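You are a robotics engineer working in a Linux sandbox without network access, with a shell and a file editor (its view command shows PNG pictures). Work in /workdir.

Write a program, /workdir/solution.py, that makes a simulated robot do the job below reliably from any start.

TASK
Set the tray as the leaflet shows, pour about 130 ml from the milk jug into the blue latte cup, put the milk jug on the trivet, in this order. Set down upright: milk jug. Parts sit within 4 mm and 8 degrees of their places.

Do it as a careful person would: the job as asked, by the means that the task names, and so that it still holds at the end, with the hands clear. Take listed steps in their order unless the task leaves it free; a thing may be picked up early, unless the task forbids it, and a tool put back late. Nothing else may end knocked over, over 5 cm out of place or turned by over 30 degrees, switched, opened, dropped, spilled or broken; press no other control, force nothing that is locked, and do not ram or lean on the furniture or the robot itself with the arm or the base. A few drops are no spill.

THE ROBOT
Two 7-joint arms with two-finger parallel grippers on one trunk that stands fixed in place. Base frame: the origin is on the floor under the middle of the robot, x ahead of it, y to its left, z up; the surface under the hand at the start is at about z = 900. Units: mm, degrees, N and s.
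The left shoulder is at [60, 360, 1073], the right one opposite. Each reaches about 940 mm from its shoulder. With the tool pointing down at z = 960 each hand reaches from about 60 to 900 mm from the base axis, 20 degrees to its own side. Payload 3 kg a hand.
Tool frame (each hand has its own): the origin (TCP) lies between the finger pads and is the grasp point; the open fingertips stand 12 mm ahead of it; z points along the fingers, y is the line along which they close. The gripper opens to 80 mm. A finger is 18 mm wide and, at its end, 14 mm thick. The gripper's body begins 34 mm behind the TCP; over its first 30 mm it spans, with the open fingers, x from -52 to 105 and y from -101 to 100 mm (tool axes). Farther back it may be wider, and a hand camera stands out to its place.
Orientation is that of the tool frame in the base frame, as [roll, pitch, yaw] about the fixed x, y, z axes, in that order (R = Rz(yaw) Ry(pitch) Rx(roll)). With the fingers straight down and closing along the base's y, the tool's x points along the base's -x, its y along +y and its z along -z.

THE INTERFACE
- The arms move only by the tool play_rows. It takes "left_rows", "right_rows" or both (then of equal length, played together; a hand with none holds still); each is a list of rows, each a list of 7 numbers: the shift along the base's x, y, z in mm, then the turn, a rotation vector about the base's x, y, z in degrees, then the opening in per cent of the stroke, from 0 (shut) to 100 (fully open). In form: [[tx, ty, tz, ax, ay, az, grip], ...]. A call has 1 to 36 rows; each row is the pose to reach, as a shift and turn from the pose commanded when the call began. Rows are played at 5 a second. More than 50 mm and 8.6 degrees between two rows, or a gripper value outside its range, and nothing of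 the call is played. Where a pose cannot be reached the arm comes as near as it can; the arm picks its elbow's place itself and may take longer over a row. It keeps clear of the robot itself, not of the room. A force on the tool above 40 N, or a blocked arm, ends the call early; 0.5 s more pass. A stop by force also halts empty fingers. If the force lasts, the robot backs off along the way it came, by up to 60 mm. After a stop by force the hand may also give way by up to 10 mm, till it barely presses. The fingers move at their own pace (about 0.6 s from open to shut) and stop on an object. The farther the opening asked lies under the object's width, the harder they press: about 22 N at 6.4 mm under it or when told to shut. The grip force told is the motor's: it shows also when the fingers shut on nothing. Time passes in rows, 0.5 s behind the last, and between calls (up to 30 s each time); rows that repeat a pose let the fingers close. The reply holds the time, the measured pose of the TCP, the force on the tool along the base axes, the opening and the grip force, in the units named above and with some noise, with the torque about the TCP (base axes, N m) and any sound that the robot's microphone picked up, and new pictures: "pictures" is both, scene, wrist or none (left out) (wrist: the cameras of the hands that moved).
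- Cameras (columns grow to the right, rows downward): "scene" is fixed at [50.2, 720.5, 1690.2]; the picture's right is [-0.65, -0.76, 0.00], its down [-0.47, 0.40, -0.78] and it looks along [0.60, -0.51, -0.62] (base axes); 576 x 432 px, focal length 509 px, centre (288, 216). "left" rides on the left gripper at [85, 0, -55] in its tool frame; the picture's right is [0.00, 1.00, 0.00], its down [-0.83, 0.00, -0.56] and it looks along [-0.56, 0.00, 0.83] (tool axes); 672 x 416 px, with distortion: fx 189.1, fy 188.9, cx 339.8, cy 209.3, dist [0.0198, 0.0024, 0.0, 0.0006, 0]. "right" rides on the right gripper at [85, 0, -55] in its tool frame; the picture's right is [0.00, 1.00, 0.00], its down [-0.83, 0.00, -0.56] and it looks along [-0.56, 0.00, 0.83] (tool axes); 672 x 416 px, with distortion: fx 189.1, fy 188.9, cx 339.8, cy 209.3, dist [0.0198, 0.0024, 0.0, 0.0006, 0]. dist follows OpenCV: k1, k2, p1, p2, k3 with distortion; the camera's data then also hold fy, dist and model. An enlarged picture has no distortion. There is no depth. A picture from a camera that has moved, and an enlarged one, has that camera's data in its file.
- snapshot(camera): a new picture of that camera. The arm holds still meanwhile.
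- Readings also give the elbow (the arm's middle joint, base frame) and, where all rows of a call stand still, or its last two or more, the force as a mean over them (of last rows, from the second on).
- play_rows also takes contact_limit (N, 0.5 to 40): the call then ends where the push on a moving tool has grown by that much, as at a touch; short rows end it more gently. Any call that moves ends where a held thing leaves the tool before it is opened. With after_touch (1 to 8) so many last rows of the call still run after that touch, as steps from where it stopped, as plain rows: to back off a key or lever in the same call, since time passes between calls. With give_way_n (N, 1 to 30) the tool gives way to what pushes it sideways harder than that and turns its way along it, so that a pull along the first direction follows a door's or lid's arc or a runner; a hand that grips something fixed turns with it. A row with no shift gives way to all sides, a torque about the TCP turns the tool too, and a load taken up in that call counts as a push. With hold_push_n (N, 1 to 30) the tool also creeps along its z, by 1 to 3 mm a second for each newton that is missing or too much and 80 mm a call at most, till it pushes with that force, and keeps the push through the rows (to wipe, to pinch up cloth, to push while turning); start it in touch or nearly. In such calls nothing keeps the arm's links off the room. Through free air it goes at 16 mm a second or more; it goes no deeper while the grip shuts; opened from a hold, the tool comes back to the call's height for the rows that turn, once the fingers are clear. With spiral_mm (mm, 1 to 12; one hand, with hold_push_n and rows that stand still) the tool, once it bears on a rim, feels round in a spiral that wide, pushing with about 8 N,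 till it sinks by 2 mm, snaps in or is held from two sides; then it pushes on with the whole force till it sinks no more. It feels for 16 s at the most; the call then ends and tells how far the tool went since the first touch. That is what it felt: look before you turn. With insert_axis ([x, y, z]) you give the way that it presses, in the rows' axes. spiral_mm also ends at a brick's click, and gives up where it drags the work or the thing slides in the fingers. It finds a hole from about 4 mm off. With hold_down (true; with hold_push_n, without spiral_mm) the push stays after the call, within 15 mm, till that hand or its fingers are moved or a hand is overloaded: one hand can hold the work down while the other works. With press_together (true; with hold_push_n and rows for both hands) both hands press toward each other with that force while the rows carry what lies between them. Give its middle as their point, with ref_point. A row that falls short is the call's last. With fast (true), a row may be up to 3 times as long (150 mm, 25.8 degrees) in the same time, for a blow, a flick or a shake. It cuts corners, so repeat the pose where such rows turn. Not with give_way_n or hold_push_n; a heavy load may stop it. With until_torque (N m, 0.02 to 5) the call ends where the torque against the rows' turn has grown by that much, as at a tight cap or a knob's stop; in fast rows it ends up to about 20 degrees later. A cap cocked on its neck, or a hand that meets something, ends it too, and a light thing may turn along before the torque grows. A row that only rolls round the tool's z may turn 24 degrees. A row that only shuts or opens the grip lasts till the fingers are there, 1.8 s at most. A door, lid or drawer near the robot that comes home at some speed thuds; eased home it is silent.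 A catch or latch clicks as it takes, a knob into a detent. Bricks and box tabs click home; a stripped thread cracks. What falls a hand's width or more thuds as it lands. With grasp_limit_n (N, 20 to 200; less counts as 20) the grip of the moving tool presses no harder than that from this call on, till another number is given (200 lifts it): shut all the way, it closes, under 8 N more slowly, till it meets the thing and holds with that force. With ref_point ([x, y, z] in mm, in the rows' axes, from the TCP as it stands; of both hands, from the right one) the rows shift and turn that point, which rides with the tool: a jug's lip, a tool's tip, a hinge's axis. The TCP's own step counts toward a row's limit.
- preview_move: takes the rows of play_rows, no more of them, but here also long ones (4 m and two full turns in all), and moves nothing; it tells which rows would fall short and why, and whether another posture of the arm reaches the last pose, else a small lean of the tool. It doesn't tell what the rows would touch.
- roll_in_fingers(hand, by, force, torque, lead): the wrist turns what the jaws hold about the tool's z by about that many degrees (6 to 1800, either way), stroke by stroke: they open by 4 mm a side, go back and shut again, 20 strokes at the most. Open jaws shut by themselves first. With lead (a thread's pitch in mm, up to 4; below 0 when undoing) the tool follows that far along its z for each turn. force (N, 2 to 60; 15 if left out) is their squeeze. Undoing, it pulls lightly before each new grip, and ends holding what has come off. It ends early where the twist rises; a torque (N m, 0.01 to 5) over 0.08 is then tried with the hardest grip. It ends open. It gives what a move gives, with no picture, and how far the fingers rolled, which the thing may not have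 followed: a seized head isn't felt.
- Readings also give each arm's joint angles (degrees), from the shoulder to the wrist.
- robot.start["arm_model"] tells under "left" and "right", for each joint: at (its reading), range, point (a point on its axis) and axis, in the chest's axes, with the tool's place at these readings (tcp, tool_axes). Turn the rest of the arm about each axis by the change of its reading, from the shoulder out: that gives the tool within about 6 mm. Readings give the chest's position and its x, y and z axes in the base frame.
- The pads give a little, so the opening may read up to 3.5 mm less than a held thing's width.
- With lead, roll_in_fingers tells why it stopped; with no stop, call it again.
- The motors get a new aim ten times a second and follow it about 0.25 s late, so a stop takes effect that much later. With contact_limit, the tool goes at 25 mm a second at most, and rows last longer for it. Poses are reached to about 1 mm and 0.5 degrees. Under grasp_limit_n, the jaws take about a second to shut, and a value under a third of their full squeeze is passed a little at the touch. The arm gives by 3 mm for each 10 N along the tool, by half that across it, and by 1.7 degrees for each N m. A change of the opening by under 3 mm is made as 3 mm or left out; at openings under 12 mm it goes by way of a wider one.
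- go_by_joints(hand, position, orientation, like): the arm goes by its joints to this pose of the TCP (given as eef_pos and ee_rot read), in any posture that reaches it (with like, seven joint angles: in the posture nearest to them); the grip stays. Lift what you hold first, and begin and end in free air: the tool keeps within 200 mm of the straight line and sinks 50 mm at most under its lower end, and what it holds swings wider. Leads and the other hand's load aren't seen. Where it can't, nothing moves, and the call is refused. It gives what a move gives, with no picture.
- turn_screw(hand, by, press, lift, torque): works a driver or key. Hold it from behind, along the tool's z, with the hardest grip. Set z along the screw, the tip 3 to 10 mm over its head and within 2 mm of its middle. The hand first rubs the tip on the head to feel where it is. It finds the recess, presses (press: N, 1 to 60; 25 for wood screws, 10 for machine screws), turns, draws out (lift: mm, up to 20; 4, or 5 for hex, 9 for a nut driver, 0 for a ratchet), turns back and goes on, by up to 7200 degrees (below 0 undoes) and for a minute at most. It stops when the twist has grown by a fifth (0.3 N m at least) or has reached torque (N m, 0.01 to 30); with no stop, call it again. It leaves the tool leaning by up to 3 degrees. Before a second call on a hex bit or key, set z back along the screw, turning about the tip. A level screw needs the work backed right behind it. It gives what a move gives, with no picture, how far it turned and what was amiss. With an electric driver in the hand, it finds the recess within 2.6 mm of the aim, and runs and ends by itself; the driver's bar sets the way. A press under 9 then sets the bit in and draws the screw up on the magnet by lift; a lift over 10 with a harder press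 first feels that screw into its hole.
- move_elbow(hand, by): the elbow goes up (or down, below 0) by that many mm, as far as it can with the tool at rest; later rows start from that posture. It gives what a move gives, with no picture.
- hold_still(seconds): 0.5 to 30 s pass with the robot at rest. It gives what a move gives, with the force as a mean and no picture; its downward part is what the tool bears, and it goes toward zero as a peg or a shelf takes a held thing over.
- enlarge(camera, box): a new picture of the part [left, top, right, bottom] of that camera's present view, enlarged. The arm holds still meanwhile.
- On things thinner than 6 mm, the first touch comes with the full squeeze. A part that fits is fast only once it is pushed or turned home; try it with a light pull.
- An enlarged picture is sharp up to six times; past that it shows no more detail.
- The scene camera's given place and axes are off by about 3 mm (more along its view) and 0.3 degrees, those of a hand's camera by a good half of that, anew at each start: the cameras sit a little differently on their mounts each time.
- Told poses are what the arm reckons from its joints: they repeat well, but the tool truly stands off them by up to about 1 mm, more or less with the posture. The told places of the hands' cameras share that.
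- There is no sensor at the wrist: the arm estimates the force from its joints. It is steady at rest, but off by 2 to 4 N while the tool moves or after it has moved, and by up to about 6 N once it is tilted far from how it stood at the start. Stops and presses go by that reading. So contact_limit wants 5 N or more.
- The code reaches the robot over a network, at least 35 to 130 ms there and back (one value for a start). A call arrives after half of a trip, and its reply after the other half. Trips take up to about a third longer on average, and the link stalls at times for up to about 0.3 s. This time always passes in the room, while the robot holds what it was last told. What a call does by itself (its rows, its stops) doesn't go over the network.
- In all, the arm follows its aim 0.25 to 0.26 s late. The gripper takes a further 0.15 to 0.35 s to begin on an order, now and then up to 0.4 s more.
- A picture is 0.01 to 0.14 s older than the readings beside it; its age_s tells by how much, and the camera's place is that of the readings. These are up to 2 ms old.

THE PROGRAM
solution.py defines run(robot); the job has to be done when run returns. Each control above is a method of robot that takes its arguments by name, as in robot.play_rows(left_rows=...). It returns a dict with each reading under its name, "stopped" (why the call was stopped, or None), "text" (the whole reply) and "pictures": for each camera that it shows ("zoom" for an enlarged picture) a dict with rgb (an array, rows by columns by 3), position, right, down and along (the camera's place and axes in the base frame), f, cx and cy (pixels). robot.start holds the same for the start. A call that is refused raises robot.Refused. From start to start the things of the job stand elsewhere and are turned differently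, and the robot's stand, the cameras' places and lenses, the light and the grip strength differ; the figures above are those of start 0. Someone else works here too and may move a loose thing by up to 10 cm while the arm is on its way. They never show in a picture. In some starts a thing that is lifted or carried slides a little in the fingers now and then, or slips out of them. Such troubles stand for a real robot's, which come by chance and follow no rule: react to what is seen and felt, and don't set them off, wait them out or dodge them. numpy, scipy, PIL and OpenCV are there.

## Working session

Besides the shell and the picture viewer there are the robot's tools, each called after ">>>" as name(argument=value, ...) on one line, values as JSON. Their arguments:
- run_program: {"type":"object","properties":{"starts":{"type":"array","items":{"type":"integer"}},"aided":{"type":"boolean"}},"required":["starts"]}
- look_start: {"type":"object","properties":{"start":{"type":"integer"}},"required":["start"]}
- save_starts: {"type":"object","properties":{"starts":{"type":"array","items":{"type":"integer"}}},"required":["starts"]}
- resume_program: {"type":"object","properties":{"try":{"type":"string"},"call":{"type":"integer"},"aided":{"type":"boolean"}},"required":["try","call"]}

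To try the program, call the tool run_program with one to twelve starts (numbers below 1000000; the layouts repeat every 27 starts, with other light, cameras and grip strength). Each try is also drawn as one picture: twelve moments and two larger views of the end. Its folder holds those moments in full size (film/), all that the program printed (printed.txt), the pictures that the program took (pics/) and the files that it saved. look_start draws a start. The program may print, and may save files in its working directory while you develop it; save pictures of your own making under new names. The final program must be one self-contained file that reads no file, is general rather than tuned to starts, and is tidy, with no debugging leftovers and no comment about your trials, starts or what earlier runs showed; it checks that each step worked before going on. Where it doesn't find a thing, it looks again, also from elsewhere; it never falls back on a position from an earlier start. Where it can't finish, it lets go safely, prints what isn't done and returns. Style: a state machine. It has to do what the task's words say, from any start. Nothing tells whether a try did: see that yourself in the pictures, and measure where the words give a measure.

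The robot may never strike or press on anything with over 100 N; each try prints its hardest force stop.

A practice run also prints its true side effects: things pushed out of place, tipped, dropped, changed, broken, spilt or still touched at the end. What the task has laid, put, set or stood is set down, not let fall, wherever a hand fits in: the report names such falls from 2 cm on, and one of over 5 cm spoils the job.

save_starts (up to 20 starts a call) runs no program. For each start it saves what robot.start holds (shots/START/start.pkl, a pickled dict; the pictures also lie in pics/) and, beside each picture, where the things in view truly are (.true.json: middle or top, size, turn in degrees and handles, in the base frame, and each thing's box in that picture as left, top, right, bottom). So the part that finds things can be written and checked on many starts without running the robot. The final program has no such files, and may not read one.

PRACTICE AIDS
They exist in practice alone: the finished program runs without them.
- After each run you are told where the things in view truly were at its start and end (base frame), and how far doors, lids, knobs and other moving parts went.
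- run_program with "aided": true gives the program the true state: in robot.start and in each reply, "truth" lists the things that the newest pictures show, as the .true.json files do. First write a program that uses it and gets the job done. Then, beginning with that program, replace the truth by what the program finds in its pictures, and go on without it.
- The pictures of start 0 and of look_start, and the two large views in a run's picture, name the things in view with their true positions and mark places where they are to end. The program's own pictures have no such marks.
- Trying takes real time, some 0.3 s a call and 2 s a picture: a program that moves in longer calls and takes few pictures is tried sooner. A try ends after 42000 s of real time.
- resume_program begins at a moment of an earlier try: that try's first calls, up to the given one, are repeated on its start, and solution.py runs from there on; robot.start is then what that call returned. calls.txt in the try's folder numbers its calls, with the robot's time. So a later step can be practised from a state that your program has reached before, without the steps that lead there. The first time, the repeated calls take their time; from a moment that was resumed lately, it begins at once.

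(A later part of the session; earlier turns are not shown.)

```bash
cd /workdir && cat src/30_things.py src/80_pour.py; cat dev/build.sh dev/sm.sh dev/y0.py dev/ed.py
```

```text
# ---------------------------------------------------------------- the things

TRAY, TRIVET, MACHINE = "serving board", "trivet", "espresso machine"
SAUCER, CUP, JUG, SPOON = "latte saucer", "blue latte cup", "milk jug", "latte spoon"
BISCUIT_DISH, BISCUIT, SUGAR_DISH, SUGAR = "biscuit dish", "almond biscuit", "sugar dish", "sugar lump"

COUNTER_TOP = 900.0
BOARD_TOP = COUNTER_TOP + 9.5
WORKTOP = box((-2000, 2000), (-2000, 2000), (0, BOARD_TOP))

# A thing's frame has its origin under the middle of its foot, z up and x toward its handle.
SHAPES = {
    TRAY: [box((-165, 165), (-95, 95), (0, 16), 0.5)],
    TRIVET: [disc(56, (0, 8), 1)],
    SAUCER: [disc(70, (15, 21), 3), disc(50, (7, 15), 3), disc(30, (0, 7), 3)],
    BISCUIT_DISH: [disc(29, (11, 22), 0.5), disc(23, (0, 11), 0.5)],
    SUGAR_DISH: [disc(24, (10, 19), 0.5), disc(18, (0, 10), 0.5)],
    BISCUIT: [disc(16.5, (0, 19), 3)],
    SUGAR: [box((-8, 8), (-8, 8), (0, 16), 3)],
    SPOON: [box((-60, 60), (-11, 11), (0, 8), 4)],
    CUP: [disc(50, (25, 65), 3), disc(40, (0, 25), 3), box((45, 85), (-6, 6), (15, 60), 3)],
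    JUG: [disc(44, (0, 70), 3), disc(42, (70, 110), 3),
          box((41, 77), (-9, 9), (28, 104), 4), box((-58, -35), (-12, 12), (90, 110), 5)],
}

# Measured from the spot under the machine's power button: its body, its drip tray, its filter handle,
# the things along the wall, and the room that the leaflet leans in.
FURNITURE = [
    box((-18, 400), (-178, 92), (0, 560), 15),
    box((-57, 0), (-178, 92), (0, 61), 8),
    rod((-105, -65, 193), (0, -94, 208), 14, 20),
    box((85, 400), (-900, -178), (0, 150), 10),
    box((0, 330), (70, 600), (-200, 0)).placed(shift(x=-400) @ ry(-54), 8),
    box((-210, 400), (70, 600), (0, 268), 8),
]
# Till the machine is found, the hands stay high and near the robot.
UNSEEN = [box((730, 2000), (-2000, 2000), (0, 1500)), box((300, 2000), (-2000, 2000), (0, COUNTER_TOP + 280))]

# The leaflet's steps and then the jug: what each goes on, its place there, and the turn after which it looks the same.
PLACES = {
    SAUCER: (TRAY, shift(-78, 0, 11), 0),
    BISCUIT_DISH: (TRAY, shift(48, 34, 11), 0),
    BISCUIT: (BISCUIT_DISH, shift(z=8), 0),
    SUGAR_DISH: (TRAY, shift(122, 34, 11), 0),
    SUGAR: (SUGAR_DISH, shift(z=8), 90),
    SPOON: (TRAY, shift(80, -52, 11), 360),
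    CUP: (SAUCER, shift(z=8) @ rz(180), 360),
    JUG: (TRIVET, shift(z=8), 0),
}
PARKING = {"left": shift(330, 400, 1270) @ EMPTY, "right": shift(330, -400, 1270) @ EMPTY}


def is_aloft(pose):
    """Whether a hand has room there for its arm to change its posture."""
    return pose[2, 3] > 1200 and pose[0, 3] < 560


class Room:
    """Where the things are believed to be, and the ways between them."""

    def __init__(self, arms):
        self.arms, self.poses, self.machine = arms, {}, None

    def other(self, arm):
        return self.arms[arm is self.arms[0]]

    def holder(self, name):
        return next((arm for arm in self.arms if arm.held == name), None)

    def pose(self, name):
        arm = self.holder(name)
        return arm.pose @ arm.in_hand if arm else self.poses[name]

    def goal(self, name):
        """A thing's place. Where its base sits a hair off its own, that is halfway between the two."""
        base, place, _ = PLACES[name]
        spot = place_of(self.poses[base])
        if base in PLACES and length(place_of(self.goal(base)) - spot) < 3.5:
            spot = (spot + place_of(self.goal(base))) / 2
        return frame(spot) @ rz(yaw_of(self.poses[TRAY])) @ place

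    def offset(self, name):
        """How far a thing is from its place: sideways and upward in mm, turned and tilted in degrees."""
        pose, period = inverse(self.goal(name)) @ self.pose(name), PLACES[name][2]
        middle = at(pose, *LOOKS[name].middle) - LOOKS[name].middle
        turned = abs(wrapped(lean_and_spin(pose)[1], period)) if period else 0.0
        return vec(length(middle[:2]), abs(middle[2]), turned, tilt_of(pose))

    def riders(self, name):
        """What stands in its place on the thing, or on that in turn."""
        parts = [part for part, (base, _, _) in PLACES.items() if base == name and {base, part} <= set(self.poses)
                 and not self.holder(part) and self.offset(part)[0] < 12]
        return parts + [rider for part in parts for rider in self.riders(part)]

    def note(self, name, pose):
        """Takes in a sighting. What stands on the thing has moved with it."""
        if name in self.poses:
            old = self.poses[name]
            motion = pose @ inverse(old) if name == TRAY else frame(place_of(pose) - place_of(old))
            for part in self.riders(name):
                self.poses[part] = motion @ self.poses[part]
        self.poses[name] = pose
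        arm = self.holder(name)
        if arm:
            arm.in_hand = inverse(arm.pose) @ pose

    def top(self, name):
        return place_of(self.pose(name))[2] + max(place_of(solid.pose)[2] + solid.half[2] for solid in SHAPES[name])

    def things(self, without=()):
        return [solid.placed(self.pose(name)) for name in self.poses if name not in without for solid in SHAPES[name]]

    def furniture(self):
        return UNSEEN if self.machine is None else [solid.placed(self.machine) for solid in FURNITURE]

    def solids(self, without=()):
        return [WORKTOP] + self.furniture() + self.things(without)

    def obstacles(self, arm):
        return self.solids([arm.held]) + self.other(arm).solids()

    def move(self, arm, goals, pace=1.0):
        """Moves the tool to the first of the goals that has a free way. Returns whether one had."""
        for goal in goals:
            way = arm.stance.route(goal, self.obstacles(arm))
            if way is not None:
                arm.follow(way, pace)
                return True
        return False

    def park(self, arm):
        if not near(arm.pose, PARKING[arm.side], 10, 5):
            if not self.move(arm, [PARKING[arm.side]]):
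                raise Stuck(f"the {arm.side} arm has no way out")
            arm.relax()

    def untangle(self):
        """Lifts the empty hands clear of the things, whatever their arms' postures, and unwinds the arms."""
        for arm in [arm for arm in self.arms if not arm.held]:
            for _ in range(2):
                if not is_aloft(arm.pose):
                    self.draw_out(arm)
            if is_aloft(arm.pose):
                arm.relax()

    def draw_out(self, arm):
        back, aside = grid((0, -80, -160), vec(0, 80, 160) * np.sign(PARKING[arm.side][1, 3]))
        ways = glide(arm.pose, shift(back, aside, max(1270 - arm.pose[2, 3], 0)) @ arm.pose, 30)
        solids, skin = self.obstacles(arm), arm.stance.skin
        costs = vec([crowding(solids, apply(np.concatenate([[arm.pose], way]), skin)) for way in ways])
        for way in ways[cheapest(costs + (back - np.abs(aside)) / 1000, 1)]:
            arm.play(way)
# ---------------------------------------------------------------- pouring

MILK = 130.0
SPOUT = vec(-57.5, 0, 108)
WATCH_FROM = [(-20, 200, 330), (-90, 220, 300), (30, 150, 380)]


def cup_radius(height):
    return 35.1 + 0.176 * height


def cup_volume(height):
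    """Millilitres up to that height, from an arbitrary mark."""
    return np.pi * cup_radius(height) ** 3 / (3 * 0.176) / 1000


def drink_level(view, cup, blinds, highest):
    """The height in the cup at which the drink meets the dark wall, and how clearly that shows."""
    heights, ring = np.arange(12, highest, 0.25), oval(1.0)[:-1:2]

    def rings(outward):
        flat = (cup_radius(heights) + outward)[:, None, None] * ring
        return np.concatenate([flat, np.broadcast_to(heights[:, None, None], flat.shape[:2] + (1,))], -1)

    points, eye = rings(0), apply(inverse(cup), view.eye[None])[0]
    at_rim = points + (eye - points) * (65 - points[..., 2:]) / (eye[2] - points[..., 2:])
    seen = (length(at_rim[..., :2]) < 44) & view.shows(apply(cup, points), blinds)
    inner, outer = [view.sample(view.project(apply(cup, rings(outward))), 0.7) for outward in (-0.6, 0.6)]
    step = (inner[..., 0] - outer[..., 0]) / (inner[..., 0] + outer[..., 0] + 0.15)
    clearness = (step * seen).sum(1) / np.maximum(seen.sum(1), 16)
    peak = np.argmax(clearness)
    weights = np.maximum(clearness - 0.7 * clearness[peak], 0) * (np.abs(heights - heights[peak]) < 2.5) + 1e-12
    return np.average(heights, weights=weights), clearness[peak]


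def pouring(cup, heading, tilt):
    """Poses of the jug, tilted toward the heading with its spout low over the cup.

    It swings round to that heading while it is still dry, which spares the wrist at both ends of the tilt.
    """
    heading = heading + np.interp(tilt, (0, 40), (18, 0))
    forward = np.interp(tilt, (0, 20, 40, 55), (-56, -31, -17, -15))
    height = np.interp(tilt, (0, 20, 40, 55, 75), (140, 127, 105, 90, 86))
    return frame(place_of(cup)) @ rz(heading) @ shift(forward, 0, height) @ rz(180) @ ry(-tilt) @ frame(-SPOUT)


class Pourer:
    """Pours with the right hand while the left hand's camera watches the drink rise."""

    FLOW = 9.0          # ml a second
    PER_DEGREE = 9.5    # ml that the jug gives for each degree
    LAG = 0.4           # seconds that the milk runs on after a picture, if the jug goes back at once
    DRY_TILT, FULL_TILT = 34.0, 77.0

    def __init__(self, scout):
        self.scout, self.room = scout, scout.room
        self.watcher, self.arm = scout.arms
        self.espresso = self.level = None
        self.milk, self.tilt, self.heading, self.posts = 0.0, self.DRY_TILT, 0.0, 0

    @property
    def is_done(self):
        return self.milk > 0.95 * MILK

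    def post_watcher(self):
        cup = place_of(self.room.pose(CUP))
        eye, self.posts = cup + WATCH_FROM[self.posts % len(WATCH_FROM)], self.posts + 1
        if not self.scout.post(self.watcher, eye, square(cup + 50 * UP, 60)):
            raise Trouble("there is no place to watch the cup from")

    def measure(self, find_cup=False):
        """Reads how much milk is in the cup. Returns the time of the reading."""
        views = self.scout.close_ups(CUP, self.room.pose(CUP), [self.watcher])
        if not views or find_cup and not self.scout.track(CUP, [self.watcher], views):
            raise Lost(CUP)
        highest = 62 if find_cup else min(self.level + 9, 62)
        level, clearness = drink_level(views[0], self.room.pose(CUP), self.scout.blinds(CUP), highest)
        if clearness < (0.08 if find_cup else 0.04):
            raise Trouble("the drink's level doesn't show")
        self.level, self.espresso = level, self.espresso or level
        self.milk = max(cup_volume(level) - cup_volume(self.espresso), 0)
        return self.arm.link.readings["time_s"]

    def tools(self, tilts, heading=None):
        heading = self.heading if heading is None else heading
        return pouring(self.room.pose(CUP), heading, vec(tilts)) @ inverse(self.arm.in_hand)

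    def cost(self, heading):
        """What it takes to pour toward that heading. The last degrees of the tilt may be out of reach, at a price."""
        arm, solids, tilts = self.arm, self.room.solids([JUG, CUP]), np.arange(0, 73, 4)
        path = self.tools(tilts, heading)
        cost, joints = arm.kinematics.rate(arm.joints, path[:1], arm.in_hand)
        stance = Stance(arm.kinematics, joints[0], path[0], arm.opening, JUG, arm.in_hand)
        if clearance(solids, apply(path, stance.skin)).min() < 0:
            return np.inf
        history = stance.along(path)[0]
        strain = np.minimum(arm.kinematics.strain(history), np.where(tilts > 60, 4, np.inf))
        return cost[0] + strain.max() + strain.mean() + stance.crowding(path, history, solids)

    def come_up(self):
        """Brings the jug beside the cup and tilts it as far as it stays dry."""
        self.measure(find_cup=True)
        headings = np.arange(-40.0, 30, 5)
        for self.heading in headings[cheapest(vec([self.cost(heading) for heading in headings]), 3)]:
            if self.room.move(self.arm, self.tools([0]), 0.45):
                return
        raise Trouble("there is no way to pour")

    def pour(self):
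        """Tilts on so that the milk runs evenly, and back just before there is enough. Ripples are smoothed out."""
        arm = self.arm
        self.tilt = max(self.DRY_TILT, self.tilt - 10)
        try:
            arm.follow(self.tools(np.linspace(0, self.tilt, 12)), 0.4)
            then = self.measure(find_cup=True)
            milk, flow, hold = self.milk, 0.0, 0.0
            while self.tilt < self.FULL_TILT:
                step = np.clip(1.3 * flow / self.PER_DEGREE + 0.2 * (self.FLOW - flow), 0, 2)
                self.tilt += step
                if arm.play(self.tools([self.tilt - step / 2, self.tilt])):
                    raise Stopped("the pouring arm was stopped")
                now = self.measure()
                cycle, then = now - then, now
                surprise = self.milk - milk - flow * cycle
                milk, flow = milk + flow * cycle + 0.6 * surprise, max(flow + 0.2 * surprise / cycle, 0)
                hold = (MILK - milk) / max(flow, 2) - self.LAG
                if hold < cycle:
                    break
            onward = np.arange(np.clip(round(5 * hold), 0, 8) + 1) * 0.2 * flow / self.PER_DEGREE
            arm.play(self.tools(self.tilt + np.concatenate([onward[1:], onward[-1] - (6, 13, 19, 23)])))
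        finally:
            tilt = tilt_of(self.room.pose(JUG))
            arm.follow(self.tools(np.linspace(tilt, 0, 12)), 0.45)
        self.measure(find_cup=True)
#!/bin/bash
# build.sh [extra files] -> solution.py
cd /workdir; python3 - "$@" <<'P'
import sys,glob
fs=sorted(glob.glob('src/*.py'))+['dev/'+a for a in sys.argv[1:]]
open('solution.py','w').write('\n\n\n'.join(open(f).read().strip('\n') for f in fs)+'\n')
P
python3 -m py_compile solution.py
#!/bin/bash
# sm.sh RUN : short summary of each try
for d in /workdir/runs/$1_start*; do echo "== $(basename $d) $(tail -1 $d/dev.txt) | $(tail -1 $d/printed.txt)"
grep -E "SETBACK|BUG|TRUTH MOVED|crumbs \\[|Traceback" $d/dev.txt | cut -c1-150
grep placed $d/dev.txt | awk '{a[$4]=$0} END{for(k in a) print a[k]}' | sed -E 's/.*placed ([a-z]+) ([A-Za-z]+) .*TRUE (.*) yaw (.*) tilt (.*)/\1\3y\4 t\5/; s/ +/ /g; s/\[ /[/' | sort | tr '\n' ';'; echo
grep " level " $d/dev.txt | tail -1 | cut -c1-100; done
# dev overlay: logs pictures, truth and errors to files; the logic stays unaided
import pickle,time,traceback
np.set_printoptions(precision=1,suppress=True,linewidth=200)
SIZE_Z={TRAY:16,TRIVET:8,SAUCER:21,BISCUIT_DISH:22,SUGAR_DISH:19,BISCUIT:19,SUGAR:16,SPOON:8,CUP:65,JUG:110}
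OFFX={CUP:17.5,JUG:11.3}
SHORT={TRAY:'tray',TRIVET:'trivet',SAUCER:'saucer',BISCUIT_DISH:'green',SUGAR_DISH:'blue',BISCUIT:'biscuit',SUGAR:'lump',SPOON:'spoon',CUP:'cup',JUG:'jug',MACHINE:'machine'}
class D: log=[]; T={}; n=0; tag=''; lines=[]; link=None; job=None; scores=[]; states=[]; trace=[]
def say(*a): D.lines.append(f"{D.n:3d} {D.link.readings['time_s']:6.1f} "+' '.join(str(x) for x in a))
_call=Link.call
def _note(r):
    tr=r.get('truth')
    for t in (tr['things'] if isinstance(tr,dict) else tr or []):
        old=D.T.get(t['name']); D.T[t['name']]=t
        if old and t['name'] in SHORT and D.job and not D.job.room.holder(t['name']) and not (D.job.errand and D.job.errand.name==t['name'] and D.job.errand.lifted is not None) and length(vec(old['centre'])-t['centre'])>2.5: say('  TRUTH MOVED',SHORT[t['name']],old['centre'],t['centre'],'yaw',old['yaw'],t['yaw'],'tilt',t['tilt'])
def call(s,name,**a):
    D.link=s; r=_call(s,name,**a); D.n+=1; _note(r)
    D.trace.append(dict(n=D.n,name=name,args={k:(v[-1],len(v)) if k.endswith('_rows') else v for k,v in a.items()},state={k:v for k,v in s.readings.items() if k not in('pictures','truth','text','arm_model')},T={k:(t['centre'],t['yaw'],t['tilt']) for k,t in D.T.items() if k in SHORT},text=r.get('text','')[-300:] if r.get('stopped') or name=='move_elbow' else ''))
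    if r.get('stopped'): say('  stopped:',r['stopped'])
    if name=='enlarge':
        p=r['pictures']['zoom']; arm=[x for x in D.job.room.arms if x.side==a['camera']][0]
        D.log.append(dict(pic={**p,'rgb':None,'png':cv2.imencode('.png',p['rgb'])[1]},hand=a['camera'],tag=D.tag,truth=r.get('truth'),call=D.n,offset=arm.camera.offset,white=arm.camera.white,
            beliefs={n:D.job.room.pose(n) for n in D.job.room.poses},held=[x.held for x in D.job.room.arms],state={k:v for k,v in s.readings.items() if k not in('pictures','truth','text','arm_model')}))
    return r
Link.call=call
def err(name,P):
    t=D.T.get(name)
    if not t: return f'at {place_of(P)} tilt {tilt_of(P):.0f}'
    tt=t['tilt'] if name!=SUGAR else abs(wrapped(t['tilt'],90))
    return f"err {at(P,OFFX.get(name,0),0,SIZE_Z[name]/2)-vec(t['centre'])} tilt {tilt_of(P):.1f}/{tt:.0f}"+(f" yaw {wrapped(yaw_of(P)-t['yaw'],90 if name==SUGAR else 360):.1f}" if len(LOOKS[name].spins)>1 else '')
_bf=best_fit
def best_fit(*a,**k):
    r=_bf(*a,**k); D.scores+=[r[1],r[2]]; return r
_track=Scout.track
def track(s,name,arms,views=None):
    D.tag='track '+SHORT[name]; D.scores=[]; b=s.room.pose(name); r=_track(s,name,arms,views); P=s.room.pose(name); h=s.room.holder(name)
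    say(f'  #{len(D.log)-1} track',SHORT[name],''.join(a.side[0] for a in arms),r,'/'.join('%.2f'%x for x in D.scores),'moved %.1f'%length(place_of(P)-place_of(b)),err(name,P),f'held o={h.opening}' if h else ''); return r
Scout.track=track
_spot=Scout.spot; _cu=Scout.close_ups; _credit=Scout.credit; _search=search; _identify=identify
def spot(s,name,views,middle,half):
    global search,identify
    D.tag='spot '+SHORT[name]; t0=time.process_time(); txt=[]
    def good(P): t=D.T.get(name); return '' if not t else '*' if length(at(P,OFFX.get(name,0),0,SIZE_Z[name]/2)-vec(t['centre']))<6 else '!'
    def search(*a):
        global identify
        F=_search(*a); txt.extend('%.2f%s'%(m*s.credit(name,p),good(p)) for p,m in sorted(F,key=lambda f:-f[1]*s.credit(name,f[0]))[:4]); txt.append('|')
        def identify(*a): p,m=_identify(*a); txt.append('%.2f%s'%(m,good(p))); return p,m
        return F
    try: r=_spot(s,name,views,middle,half)
    finally: search,identify=_search,_identify
    say(f'  #{len(D.log)-1} spot',SHORT[name],r,*txt,err(name,s.room.poses[name]) if r else '','cpu %.1f'%(time.process_time()-t0)); D.tag='tile'; return r
Scout.spot=spot
_sm=Scout.spot_machine
def sm(s,g):
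    r=_sm(s,g); t=D.T.get('power button'); say('  machine',r,place_of(s.room.machine) if r else '',t and t['centre']); return r
Scout.spot_machine=sm
_cr=Scout.crumbs
def cr(s):
    r=_cr(s); say('  crumbs',r); return r
Scout.crumbs=cr
_dl=drink_level
def drink_level(*a):
    r=_dl(*a); p=D.job.pourer; say(f'  #{len(D.log)-1} level %.2f clear %.3f milk %.1f tilt %.1f'%(*r,cup_volume(r[0])-cup_volume(p.espresso or r[0]),tilt_of(D.job.room.pose(JUG))),'true tilt',D.T.get(JUG,{}).get('tilt'),'o',p.arm.opening); return r
_ip=Errand.is_in_place
def ip(s,l=1.0):
    r=_ip(s,l); txt=''
    if D.T:
        def tp(n): t=D.T[n]; return frame(t['centre'])@rz(t['yaw'])@shift(-OFFX.get(n,0),0,-SIZE_Z[n]/2)
        b,pl,per=PLACES[s.name]; G=frame(place_of(tp(b)))@rz(D.T[TRAY]['yaw'])@pl; E=inverse(G)@tp(s.name)
        txt=f"TRUE {place_of(E)} yaw {wrapped(yaw_of(E),per) if per else 0:.1f} tilt {D.T[s.name]['tilt']}"
    say('  placed',SHORT[s.name],r,s.room.offset(s.name),txt); return r
Errand.is_in_place=ip
def wrap(n):
    f=getattr(Service,n)
    def g(s,*a):
        e=s.errand; arm=e and e.arm; D.tag=n
        if n=='take_setback': say('SETBACK',a[0],'' if isinstance(a[0],Trouble) else 'BUG '+''.join(traceback.format_exception(a[0])))
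        elif n not in('plan','choose_step'): say(n,SHORT.get(s.step,s.step),*((arm.side,'o',arm.opening,'q',arm.joints.round().astype(int)) if arm else ()))
        if n=='approach': D.states.append((D.n,dict(poses=dict(s.room.poses),machine=s.room.machine,done=set(s.done),cams=[(a.camera.mount,a.camera.offset,a.camera.white) for a in s.room.arms])))
        return f(s,*a)
    setattr(Service,n,g)
for n in 'look_for_crumbs survey plan approach take pour carry set_down check inspect take_setback recover search finish'.split(): wrap(n)
def run(robot):
    _note(robot.start); D.job=job=Service(robot); D.link=job.room.arms[0].link; D.link.readings.setdefault('time_s',0)
    try: job.run()
    except Exception: say(traceback.format_exc()); raise
    finally:
        say('end cpu %.0f'%time.process_time()); open('dev.txt','w').write('\n'.join(D.lines)+'\n'); pickle.dump(D.log,open('log.pkl','wb')); pickle.dump(D.trace,open('trace.pkl','wb'))
def sub(f,a,b,n=1):
    f='/workdir/'+(f if '/' in f else f'src/{f}.py'); s=open(f).read(); assert s.count(a)>=1,('missing',f,a)
    if n==1: assert s.count(a)==1,('several',f,a,s.count(a))
    open(f,'w').write(s.replace(a,b))
```

```bash
cd /workdir && cat dev/retrack.py; ls
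```

```text
# retrack.py RUN thing [true|belief|off]: replays track() on the logged close-ups
from b2 import *
import types
def groups(L,short):
    G=[]
    for i,e in enumerate(L):
        if e['tag']=='track '+short or (short=='cup' and e['tag']=='pour'):
            if G and G[-1][-1]==i-1 and L[i-1]['call']==e['call']-1 and L[i-1]['hand']!=e['hand'] and len(G[-1])<2: G[-1].append(i)
            else: G.append([i])
    return G
def retrack(L,g,n,belief):
    e=L[g[0]]; room=Room([types.SimpleNamespace(held=h,pose=np.eye(4),in_hand=e['beliefs'].get(h)) for h in e['held']]); room.poses=dict(e['beliefs']); room.poses[n]=belief
    if room.holder(n): room.holder(n).in_hand=belief
    global best_fit
    S=[]; bf=best_fit
    def best_fit(*a,**k): r=bf(*a,**k); S.append('%.2f %.2f'%r[1:]); return r
    try: r=Scout(room).track(n,None,[view_of(L[i]) for i in g])
    finally: best_fit=bf
    return r,room.pose(n),S
def truth_at(L,i):
    T={}
    for f in L[:i+1]: T.update(things(f))
    return T
def err(n,P,t): return f"err {at(P,OFFX.get(n,0),0,SIZE_Z[n]/2)-vec(t['centre'])} tilt {tilt_of(P):.1f}/{t['tilt']:.0f} yaw {wrapped(yaw_of(P)-t['yaw'],90 if n==SUGAR else 360):.1f}"
if __name__=='__main__':
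    L=load(sys.argv[1]); n=NAME[sys.argv[2]]; mode=sys.argv[3]; np.set_printoptions(precision=1)
    for g in groups(L,sys.argv[2])[:int(sys.argv[4]) if len(sys.argv)>4 else 99]:
        t=truth_at(L,g[-1])[n]; B=L[g[0]]['beliefs'][n]
        if mode=='yaw': B=B@rz(t['yaw']-yaw_of(B))
        r,P,S=retrack(L,g,n,B); print(g,''.join(L[i]['hand'][0] for i in g),r,S,err(n,P,t))
__pycache__
dev
pics
runs
shots
solution.py
src
src_ctx10a
src_ctx11a
src_ctx11b
src_ctx3
src_ctx6
src_ctx8a
src_ctx9a
start0
tmp
```

```bash
cd /workdir && cat dev/plan_test.py dev/pt.sh; grep -h -E "crumbs \[" runs/0{27,30,33}_start*/dev.txt -l; ls runs | tail -30
```

```text
# whole state machine on a kinematic fake, vision replaced by truth
import sys,time; sys.path.insert(0,'/workdir/dev')
from fake import *
S=load(); np.set_printoptions(precision=1,suppress=True,linewidth=200)
SIZE_Z={S.TRAY:16,'crockery board':19,S.TRIVET:8,S.SAUCER:21,S.BISCUIT_DISH:22,S.SUGAR_DISH:19,S.BISCUIT:19,S.SUGAR:16,S.SPOON:8,S.CUP:65,S.JUG:110}
OFFX={S.CUP:17.5,S.JUG:9}; BOARD='crockery board'
WID={S.SAUCER:2,S.BISCUIT_DISH:56.6,S.SUGAR_DISH:46.7,S.BISCUIT:30.8,S.SUGAR:15,S.SPOON:8.9,S.CUP:4.9,S.JUG:2.9}
def true_pose(t,d=None):
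    n=t['name']; T=S.frame(t['centre']); tilt=t['tilt'] if n!=S.SUGAR else abs(S.wrapped(t['tilt'],90))
    if tilt>1 and d is not None: T=T@S.turn(np.cross(S.UP,d)*tilt)
    return T@S.rz(t['yaw'] if n!=S.TRIVET else 0)@S.shift(-OFFX.get(n,0),0,-SIZE_Z[n]/2)
def truth(T):
    B=true_pose(T[BOARD]) if BOARD in T else true_pose(T[S.SPOON])@S.shift(41,82,0); P={}
    for n in S.SHAPES:
        l=S.apply(S.inverse(B),S.vec(T[n]['centre'])[None])[0]; k=int(abs(l[1])-120>abs(l[0])-155); P[n]=true_pose(T[n],B[:3,k]*np.sign(l[k]))
    j=T[S.JUG]['centre']; pb=T.get('power button',{'centre':(j[0]+137,j[1]+188)})['centre']
    return P,S.shift(pb[0],pb[1],900)
WHY=[]; _kc=S.crowding
def crowding(solids,points,radius=0.0):
    c=_kc(solids,points,radius)
    if np.isinf(c) and V>1:
        for s in solids:
            if np.isinf(_kc([s],points,radius)):
                g=s.gap(points).min(1)-radius; WHY.append(f"r{radius} solid {S.place_of(s.pose).round()} {s.half.round()} ends {g[0]:.0f} {g[-1]:.0f} min {g.min():.0f}@{g.argmin()}"); break
    return c
S.crowding=crowding
class F2(Fake):
    def play_rows(s,**k):
        r=super().play_rows(**k); s.calls+=1
        for h in('left','right'):
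            if h+'_rows' in k and s.job.errand and s.job.errand.shut and s.job.errand.arm.side==h:
                e=s.job.errand; s.r[h+'_opening']=17.9 if isinstance(e,S.JugTurning) else WID[e.name]; s.r[h+'_grip_force']=10
        return dict(s.r)
    def go_by_joints(s,hand,position,orientation,like):
        P=S.frame(position,S.Rotation.from_euler('xyz',orientation,degrees=True).as_matrix()); s.relaxed+=1
        H,_=s.K[hand].track(S.vec(like),np.array([[P]*4])); s.set(hand,H[0,-1]); return dict(s.r)
    def move_elbow(s,hand,by):
        K=s.K[hand]; q=np.array(s.r[hand+'_joint angles']); P=K.forward(q[None])[0][0]
        for _ in range(200):
            pose,pts,ax=K.forward(q[None]); J=np.concatenate([np.cross(ax,S.place_of(pose)[:,None]-pts)/300,ax],2)[0]
            n=np.linalg.svd(J.T)[2][-1]; d=K.forward((q+n*.5)[None])[1][0,3,2]-pts[0,3,2]
            if abs(d)<0.1: break
            q=K.track(q+n*np.sign(d),P[None,None])[0][0,0]
        s.set(hand,q); return dict(s.r)
def one(n,change=None):
    r=F2(S,n); r.calls=r.relaxed=0; P,M=truth(r.T); out=[]
    if change: change(P)
    S.Camera.view=lambda s,*p:None; S.Camera.calibrate=lambda s,a,c:None
    def spot(s,name,*a):
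        if name not in s.room.poses: s.room.note(name,P[name])
        return True
    S.Scout.spot=spot; S.Scout.track=lambda s,*a:True
    def sm(s,g): s.room.machine=M; return True
    S.Scout.spot_machine=sm
    def crumbs(s):
        v=S.place_of(M)+(-34,-447,0)-S.place_of(s.room.poses[S.TRIVET]); return S.place_of(s.room.poses[S.TRIVET])+S.unit(v)*57 if S.length(v)<95 else None
    S.Scout.crumbs=crumbs
    def measure(s,find_cup=False):
        s.milk=max(s.milk,8.5*(s.tilt-55)+(10 if find_cup and s.milk else 0)); return r.r['time_s']
    S.Pourer.measure=measure
    job=r.job=S.Service(r); ap=job.approach
    def approach():
        e=job.errand; t=S.tilt_of(e.pick(e.resting_pose(),e.grasp)@S.EMPTY); out.append(f"{e.arm.side[0]}{t:.0f}"); return ap()
    job.approach=approach
    post=S.Scout.post
    def p2(s,arm,eye,pts):
        ok=post(s,arm,eye,pts); d=S.length(S.place_of(arm.pose@arm.camera.mount)-eye)
        if not ok or d>(100 if V else 170): out.append(f"[{arm.side[0]} post {ok} {d:.0f}]")
        return ok
    S.Scout.post=p2
    t0=time.time(); print(n,end=' ')
    try: job.run()
    finally: S.Scout.post=post
    print('   ',*out,'hd',job.pourer.heading,'strain %.1f'%r.worst,'calls',r.calls,'relax',r.relaxed,'t %.0f'%r.r['time_s'],'cpu %.0f'%(time.time()-t0),flush=True)
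    return job
V=0
if __name__=='__main__':
    for n in sys.argv[1:]: one(int(n))
cd /workdir; export OMP_NUM_THREADS=1 OPENBLAS_NUM_THREADS=1
(python3 ${1:-dev/plan_test.py} $(seq 0 13) > tmp/o1 2>&1 &  python3 ${1:-dev/plan_test.py} $(seq 14 26) > tmp/o2 2>&1; wait); cat tmp/o1 tmp/o2 | cut -c1-200 | uniq | sed 's/Done, with.*//' | paste -s -d' ' | sed 's/ calls [0-9]* relax [0-9]* t [0-9]* cpu \([0-9]*\) */\n/g; s/  */ /g' | cut -c1-330
runs/033_start38/dev.txt
runs/033_start39/dev.txt
runs/033_start40/dev.txt
runs/033_start41/dev.txt
runs/033_start47/dev.txt
runs/033_start48/dev.txt
runs/033_start49/dev.txt
027_start33
027_start34
027_start35
027_start36
027_start37
028_start36
029_start43
030_start34
030_start35
030_start36
030_start43
030_start44
030_start45
030_start46
030_start52
031_start30
031_start32
031_start34
032_start30
032_start44
032_start46
033_start38
033_start39
033_start40
033_start41
033_start42
033_start47
033_start48
033_start49
034_start40
```

```bash
cd /workdir && ls runs/033_start40; grep -n -E "trivet|crumbs|saucer" runs/033_start40/dev.txt | cut -c1-170 | head -50
```

```text
calls.txt
dev.txt
film
film.png
log.pkl
pics
printed.txt
solution.py
trace.pkl
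7: 36   37.3   #29 spot saucer True 0.77* 0.16! 0.15! 0.15! | 0.74* err [-0.3  2.5 -0.9] tilt 14.2/15 cpu 4.8
13: 54   75.4   #45 spot trivet True 0.68* | 0.65* err [ 0.7  3.  -2.5] tilt 0.3/0 cpu 0.9
14: 54   75.4 approach saucer right o 80.0 q [13  2 -4 87  0 90 10]
15: 58   83.4   #46 track saucer r True 0.74/0.46/0.75/0.47 moved 2.0 err [-0.1  0.9  0.3] tilt 14.4/15 
16: 60   85.5   #47 track saucer r True 0.73/0.41/0.74/0.41 moved 0.4 err [-0.4  1.1  0.4] tilt 14.5/15 
17: 63   88.2   #48 track saucer r True 0.70/0.37/0.70/0.37 moved 0.6 err [-0.5  0.5  0.2] tilt 14.6/15 
18: 63   88.2 take saucer right o 20.9 q [ 13  21  -5 108  30  52  24]
19: 67   98.2   TRUTH MOVED trivet [845.0, -76.0, 904.0] [873.0, -24.0, 908.0] yaw -176.0 120.0 tilt 176
20: 68   98.2   TRUTH MOVED trivet [873.0, -24.0, 908.0] [873.0, -23.0, 905.0] yaw 120.0 120.0 tilt 179
21: 68   98.2   #49 track saucer r True 0.69/0.29/0.70/0.29 moved 1.2 err [-0.2 -0.6  0.3] tilt 32.7/33 held o=1.2
22: 68   98.2 carry saucer right o 1.2 q [  4  16   3 113  58  46   4]
23: 69  100.3   TRUTH MOVED trivet [873.0, -23.0, 905.0] [881.0, -6.0, 912.0] yaw 120.0 119.0 tilt 172
24: 70  100.3   TRUTH MOVED trivet [881.0, -6.0, 912.0] [881.0, -6.0, 908.0] yaw 119.0 119.0 tilt 176
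25: 70  100.3   #50 track saucer r True 0.73/0.31/0.73/0.31 moved 0.4 err [ 0.5 -0.9  0.5] tilt 28.1/28 held o=1.2
26: 71  102.3   TRUTH MOVED trivet [881.0, -6.0, 908.0] [887.0, 8.0, 911.0] yaw 119.0 118.0 tilt 173
27: 72  102.3   #51 track saucer r True 0.73/0.31/0.74/0.32 moved 1.2 err [-0.5 -0.6  0.5] tilt 24.6/25 held o=1.2
28: 73  104.3   TRUTH MOVED trivet [888.0, 8.0, 913.0] [895.0, 22.0, 904.0] yaw 118.0 117.0 tilt 180
29: 74  104.3   #52 track saucer r True 0.78/0.35/0.78/0.35 moved 1.1 err [ 0.3 -0.4  0.7] tilt 21.8/22 held o=1.2
30: 75  106.3   TRUTH MOVED trivet [896.0, 23.0, 905.0] [902.0, 37.0, 912.0] yaw 117.0 116.0 tilt 171
31: 76  106.3   #53 track saucer r True 0.77/0.34/0.79/0.35 moved 0.3 err [ 0.  -0.9  0.8] tilt 20.0/20 held o=1.2
32: 77  108.3   TRUTH MOVED trivet [903.0, 38.0, 912.0] [906.0, 42.0, 913.0] yaw 116.0 114.0 tilt 170
33: 78  108.3   TRUTH MOVED trivet [906.0, 42.0, 913.0] [906.0, 40.0, 908.0] yaw 114.0 114.0 tilt 176
34: 78  108.3   #54 track saucer r True 0.74/0.32/0.77/0.34 moved 0.6 err [ 0.3 -0.9  0.8] tilt 20.0/20 held o=1.2
35: 79  110.2   TRUTH MOVED trivet [906.0, 40.0, 908.0] [912.0, 42.0, 913.0] yaw 114.0 116.0 tilt 171
36: 80  110.2   TRUTH MOVED trivet [912.0, 42.0, 913.0] [912.0, 41.0, 907.0] yaw 116.0 116.0 tilt 176
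37: 80  110.2   #55 track saucer r True 0.74/0.32/0.76/0.33 moved 0.7 err [ 0.3 -0.9  1. ] tilt 20.8/21 held o=1.2
38: 81  112.4   TRUTH MOVED trivet [912.0, 41.0, 907.0] [913.0, 42.0, 911.0] yaw 116.0 113.0 tilt 173
39: 82  112.4   #56 track saucer r True 0.72/0.30/0.71/0.29 moved 1.6 err [ 0.3 -1.   0.8] tilt 22.6/23 held o=1.2
40: 84  115.1   #57 track saucer r True 0.69/0.28/0.68/0.28 moved 0.8 err [ 0.9 -1.5  1. ] tilt 22.5/22 held o=1.2
41: 85  117.0   TRUTH MOVED trivet [913.0, 41.0, 912.0] [913.0, 41.0, 905.0] yaw 108.0 107.0 tilt 179
42: 86  117.0   TRUTH MOVED trivet [913.0, 41.0, 905.0] [913.0, 42.0, 913.0] yaw 107.0 108.0 tilt 171
43: 86  117.0   #58 track saucer r True 0.70/0.29/0.70/0.29 moved 1.1 err [ 0.2 -0.4  0.7] tilt 23.2/23 held o=1.2
44: 86  117.0 set_down saucer right o 1.2 q [ 27  43  18  76  44  58 -10]
46: 90  119.6   TRUTH MOVED trivet [913.0, 41.0, 911.0] [913.0, 41.0, 906.0] yaw 106.0 106.0 tilt 178
47: 91  119.6   #62 track saucer lr True 0.80/0.44/0.80/0.43 moved 3.2 err [ 0.2  1.5 -0.2] tilt 22.8/23 held o=1.2
48: 92  127.2   TRUTH MOVED trivet [913.0, 41.0, 904.0] [911.0, 41.0, 911.0] yaw 105.0 103.0 tilt 173
49: 94  133.2   TRUTH MOVED trivet [911.0, 42.0, 913.0] [907.0, 42.0, 909.0] yaw 103.0 102.0 tilt 175
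50: 95  135.4   TRUTH MOVED trivet [907.0, 42.0, 909.0] [898.0, 41.0, 911.0] yaw 102.0 95.0 tilt 173
51: 96  136.8   TRUTH MOVED trivet [898.0, 41.0, 911.0] [891.0, 39.0, 905.0] yaw 95.0 89.0 tilt 179
52: 97  138.0   TRUTH MOVED trivet [891.0, 39.0, 905.0] [887.0, 41.0, 910.0] yaw 89.0 88.0 tilt 174
53: 98  139.4   TRUTH MOVED trivet [887.0, 41.0, 910.0] [881.0, 41.0, 909.0] yaw 88.0 83.0 tilt 175
54: 98  139.4 check saucer right o 23.8 q [36 41  8 75 26 60  3]
55:100  139.4   TRUTH MOVED trivet [880.0, 41.0, 908.0] [880.0, 42.0, 911.0] yaw 83.0 82.0 tilt 172
57:101  139.4   TRUTH MOVED trivet [880.0, 42.0, 911.0] [862.0, 41.0, 911.0] yaw 82.0 71.0 tilt 173
58:102  139.4   #66 track saucer lr True 0.74/0.44/0.74/0.44 moved 1.0 err [-0.5  1.  -0.2] tilt 0.3/0 
59:102  139.4   placed saucer True [0.8 0.6 0.  0.3] TRUE [ 1.   0.7 -0.5] yaw 0.0 tilt 0
61:103  147.6   TRUTH MOVED trivet [861.0, 42.0, 912.0] [847.0, 41.0, 909.0] yaw 71.0 66.0 tilt 175
62:104  148.4   TRUTH MOVED trivet [847.0, 41.0, 909.0] [843.0, 41.0, 910.0] yaw 66.0 63.0 tilt 174
63:105  152.1   TRUTH MOVED trivet [843.0, 41.0, 910.0] [828.0, 42.0, 909.0] yaw 63.0 57.0 tilt 175
65:107  154.9   TRUTH MOVED trivet [828.0, 42.0, 909.0] [821.0, 42.0, 909.0] yaw 57.0 55.0 tilt 174
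```

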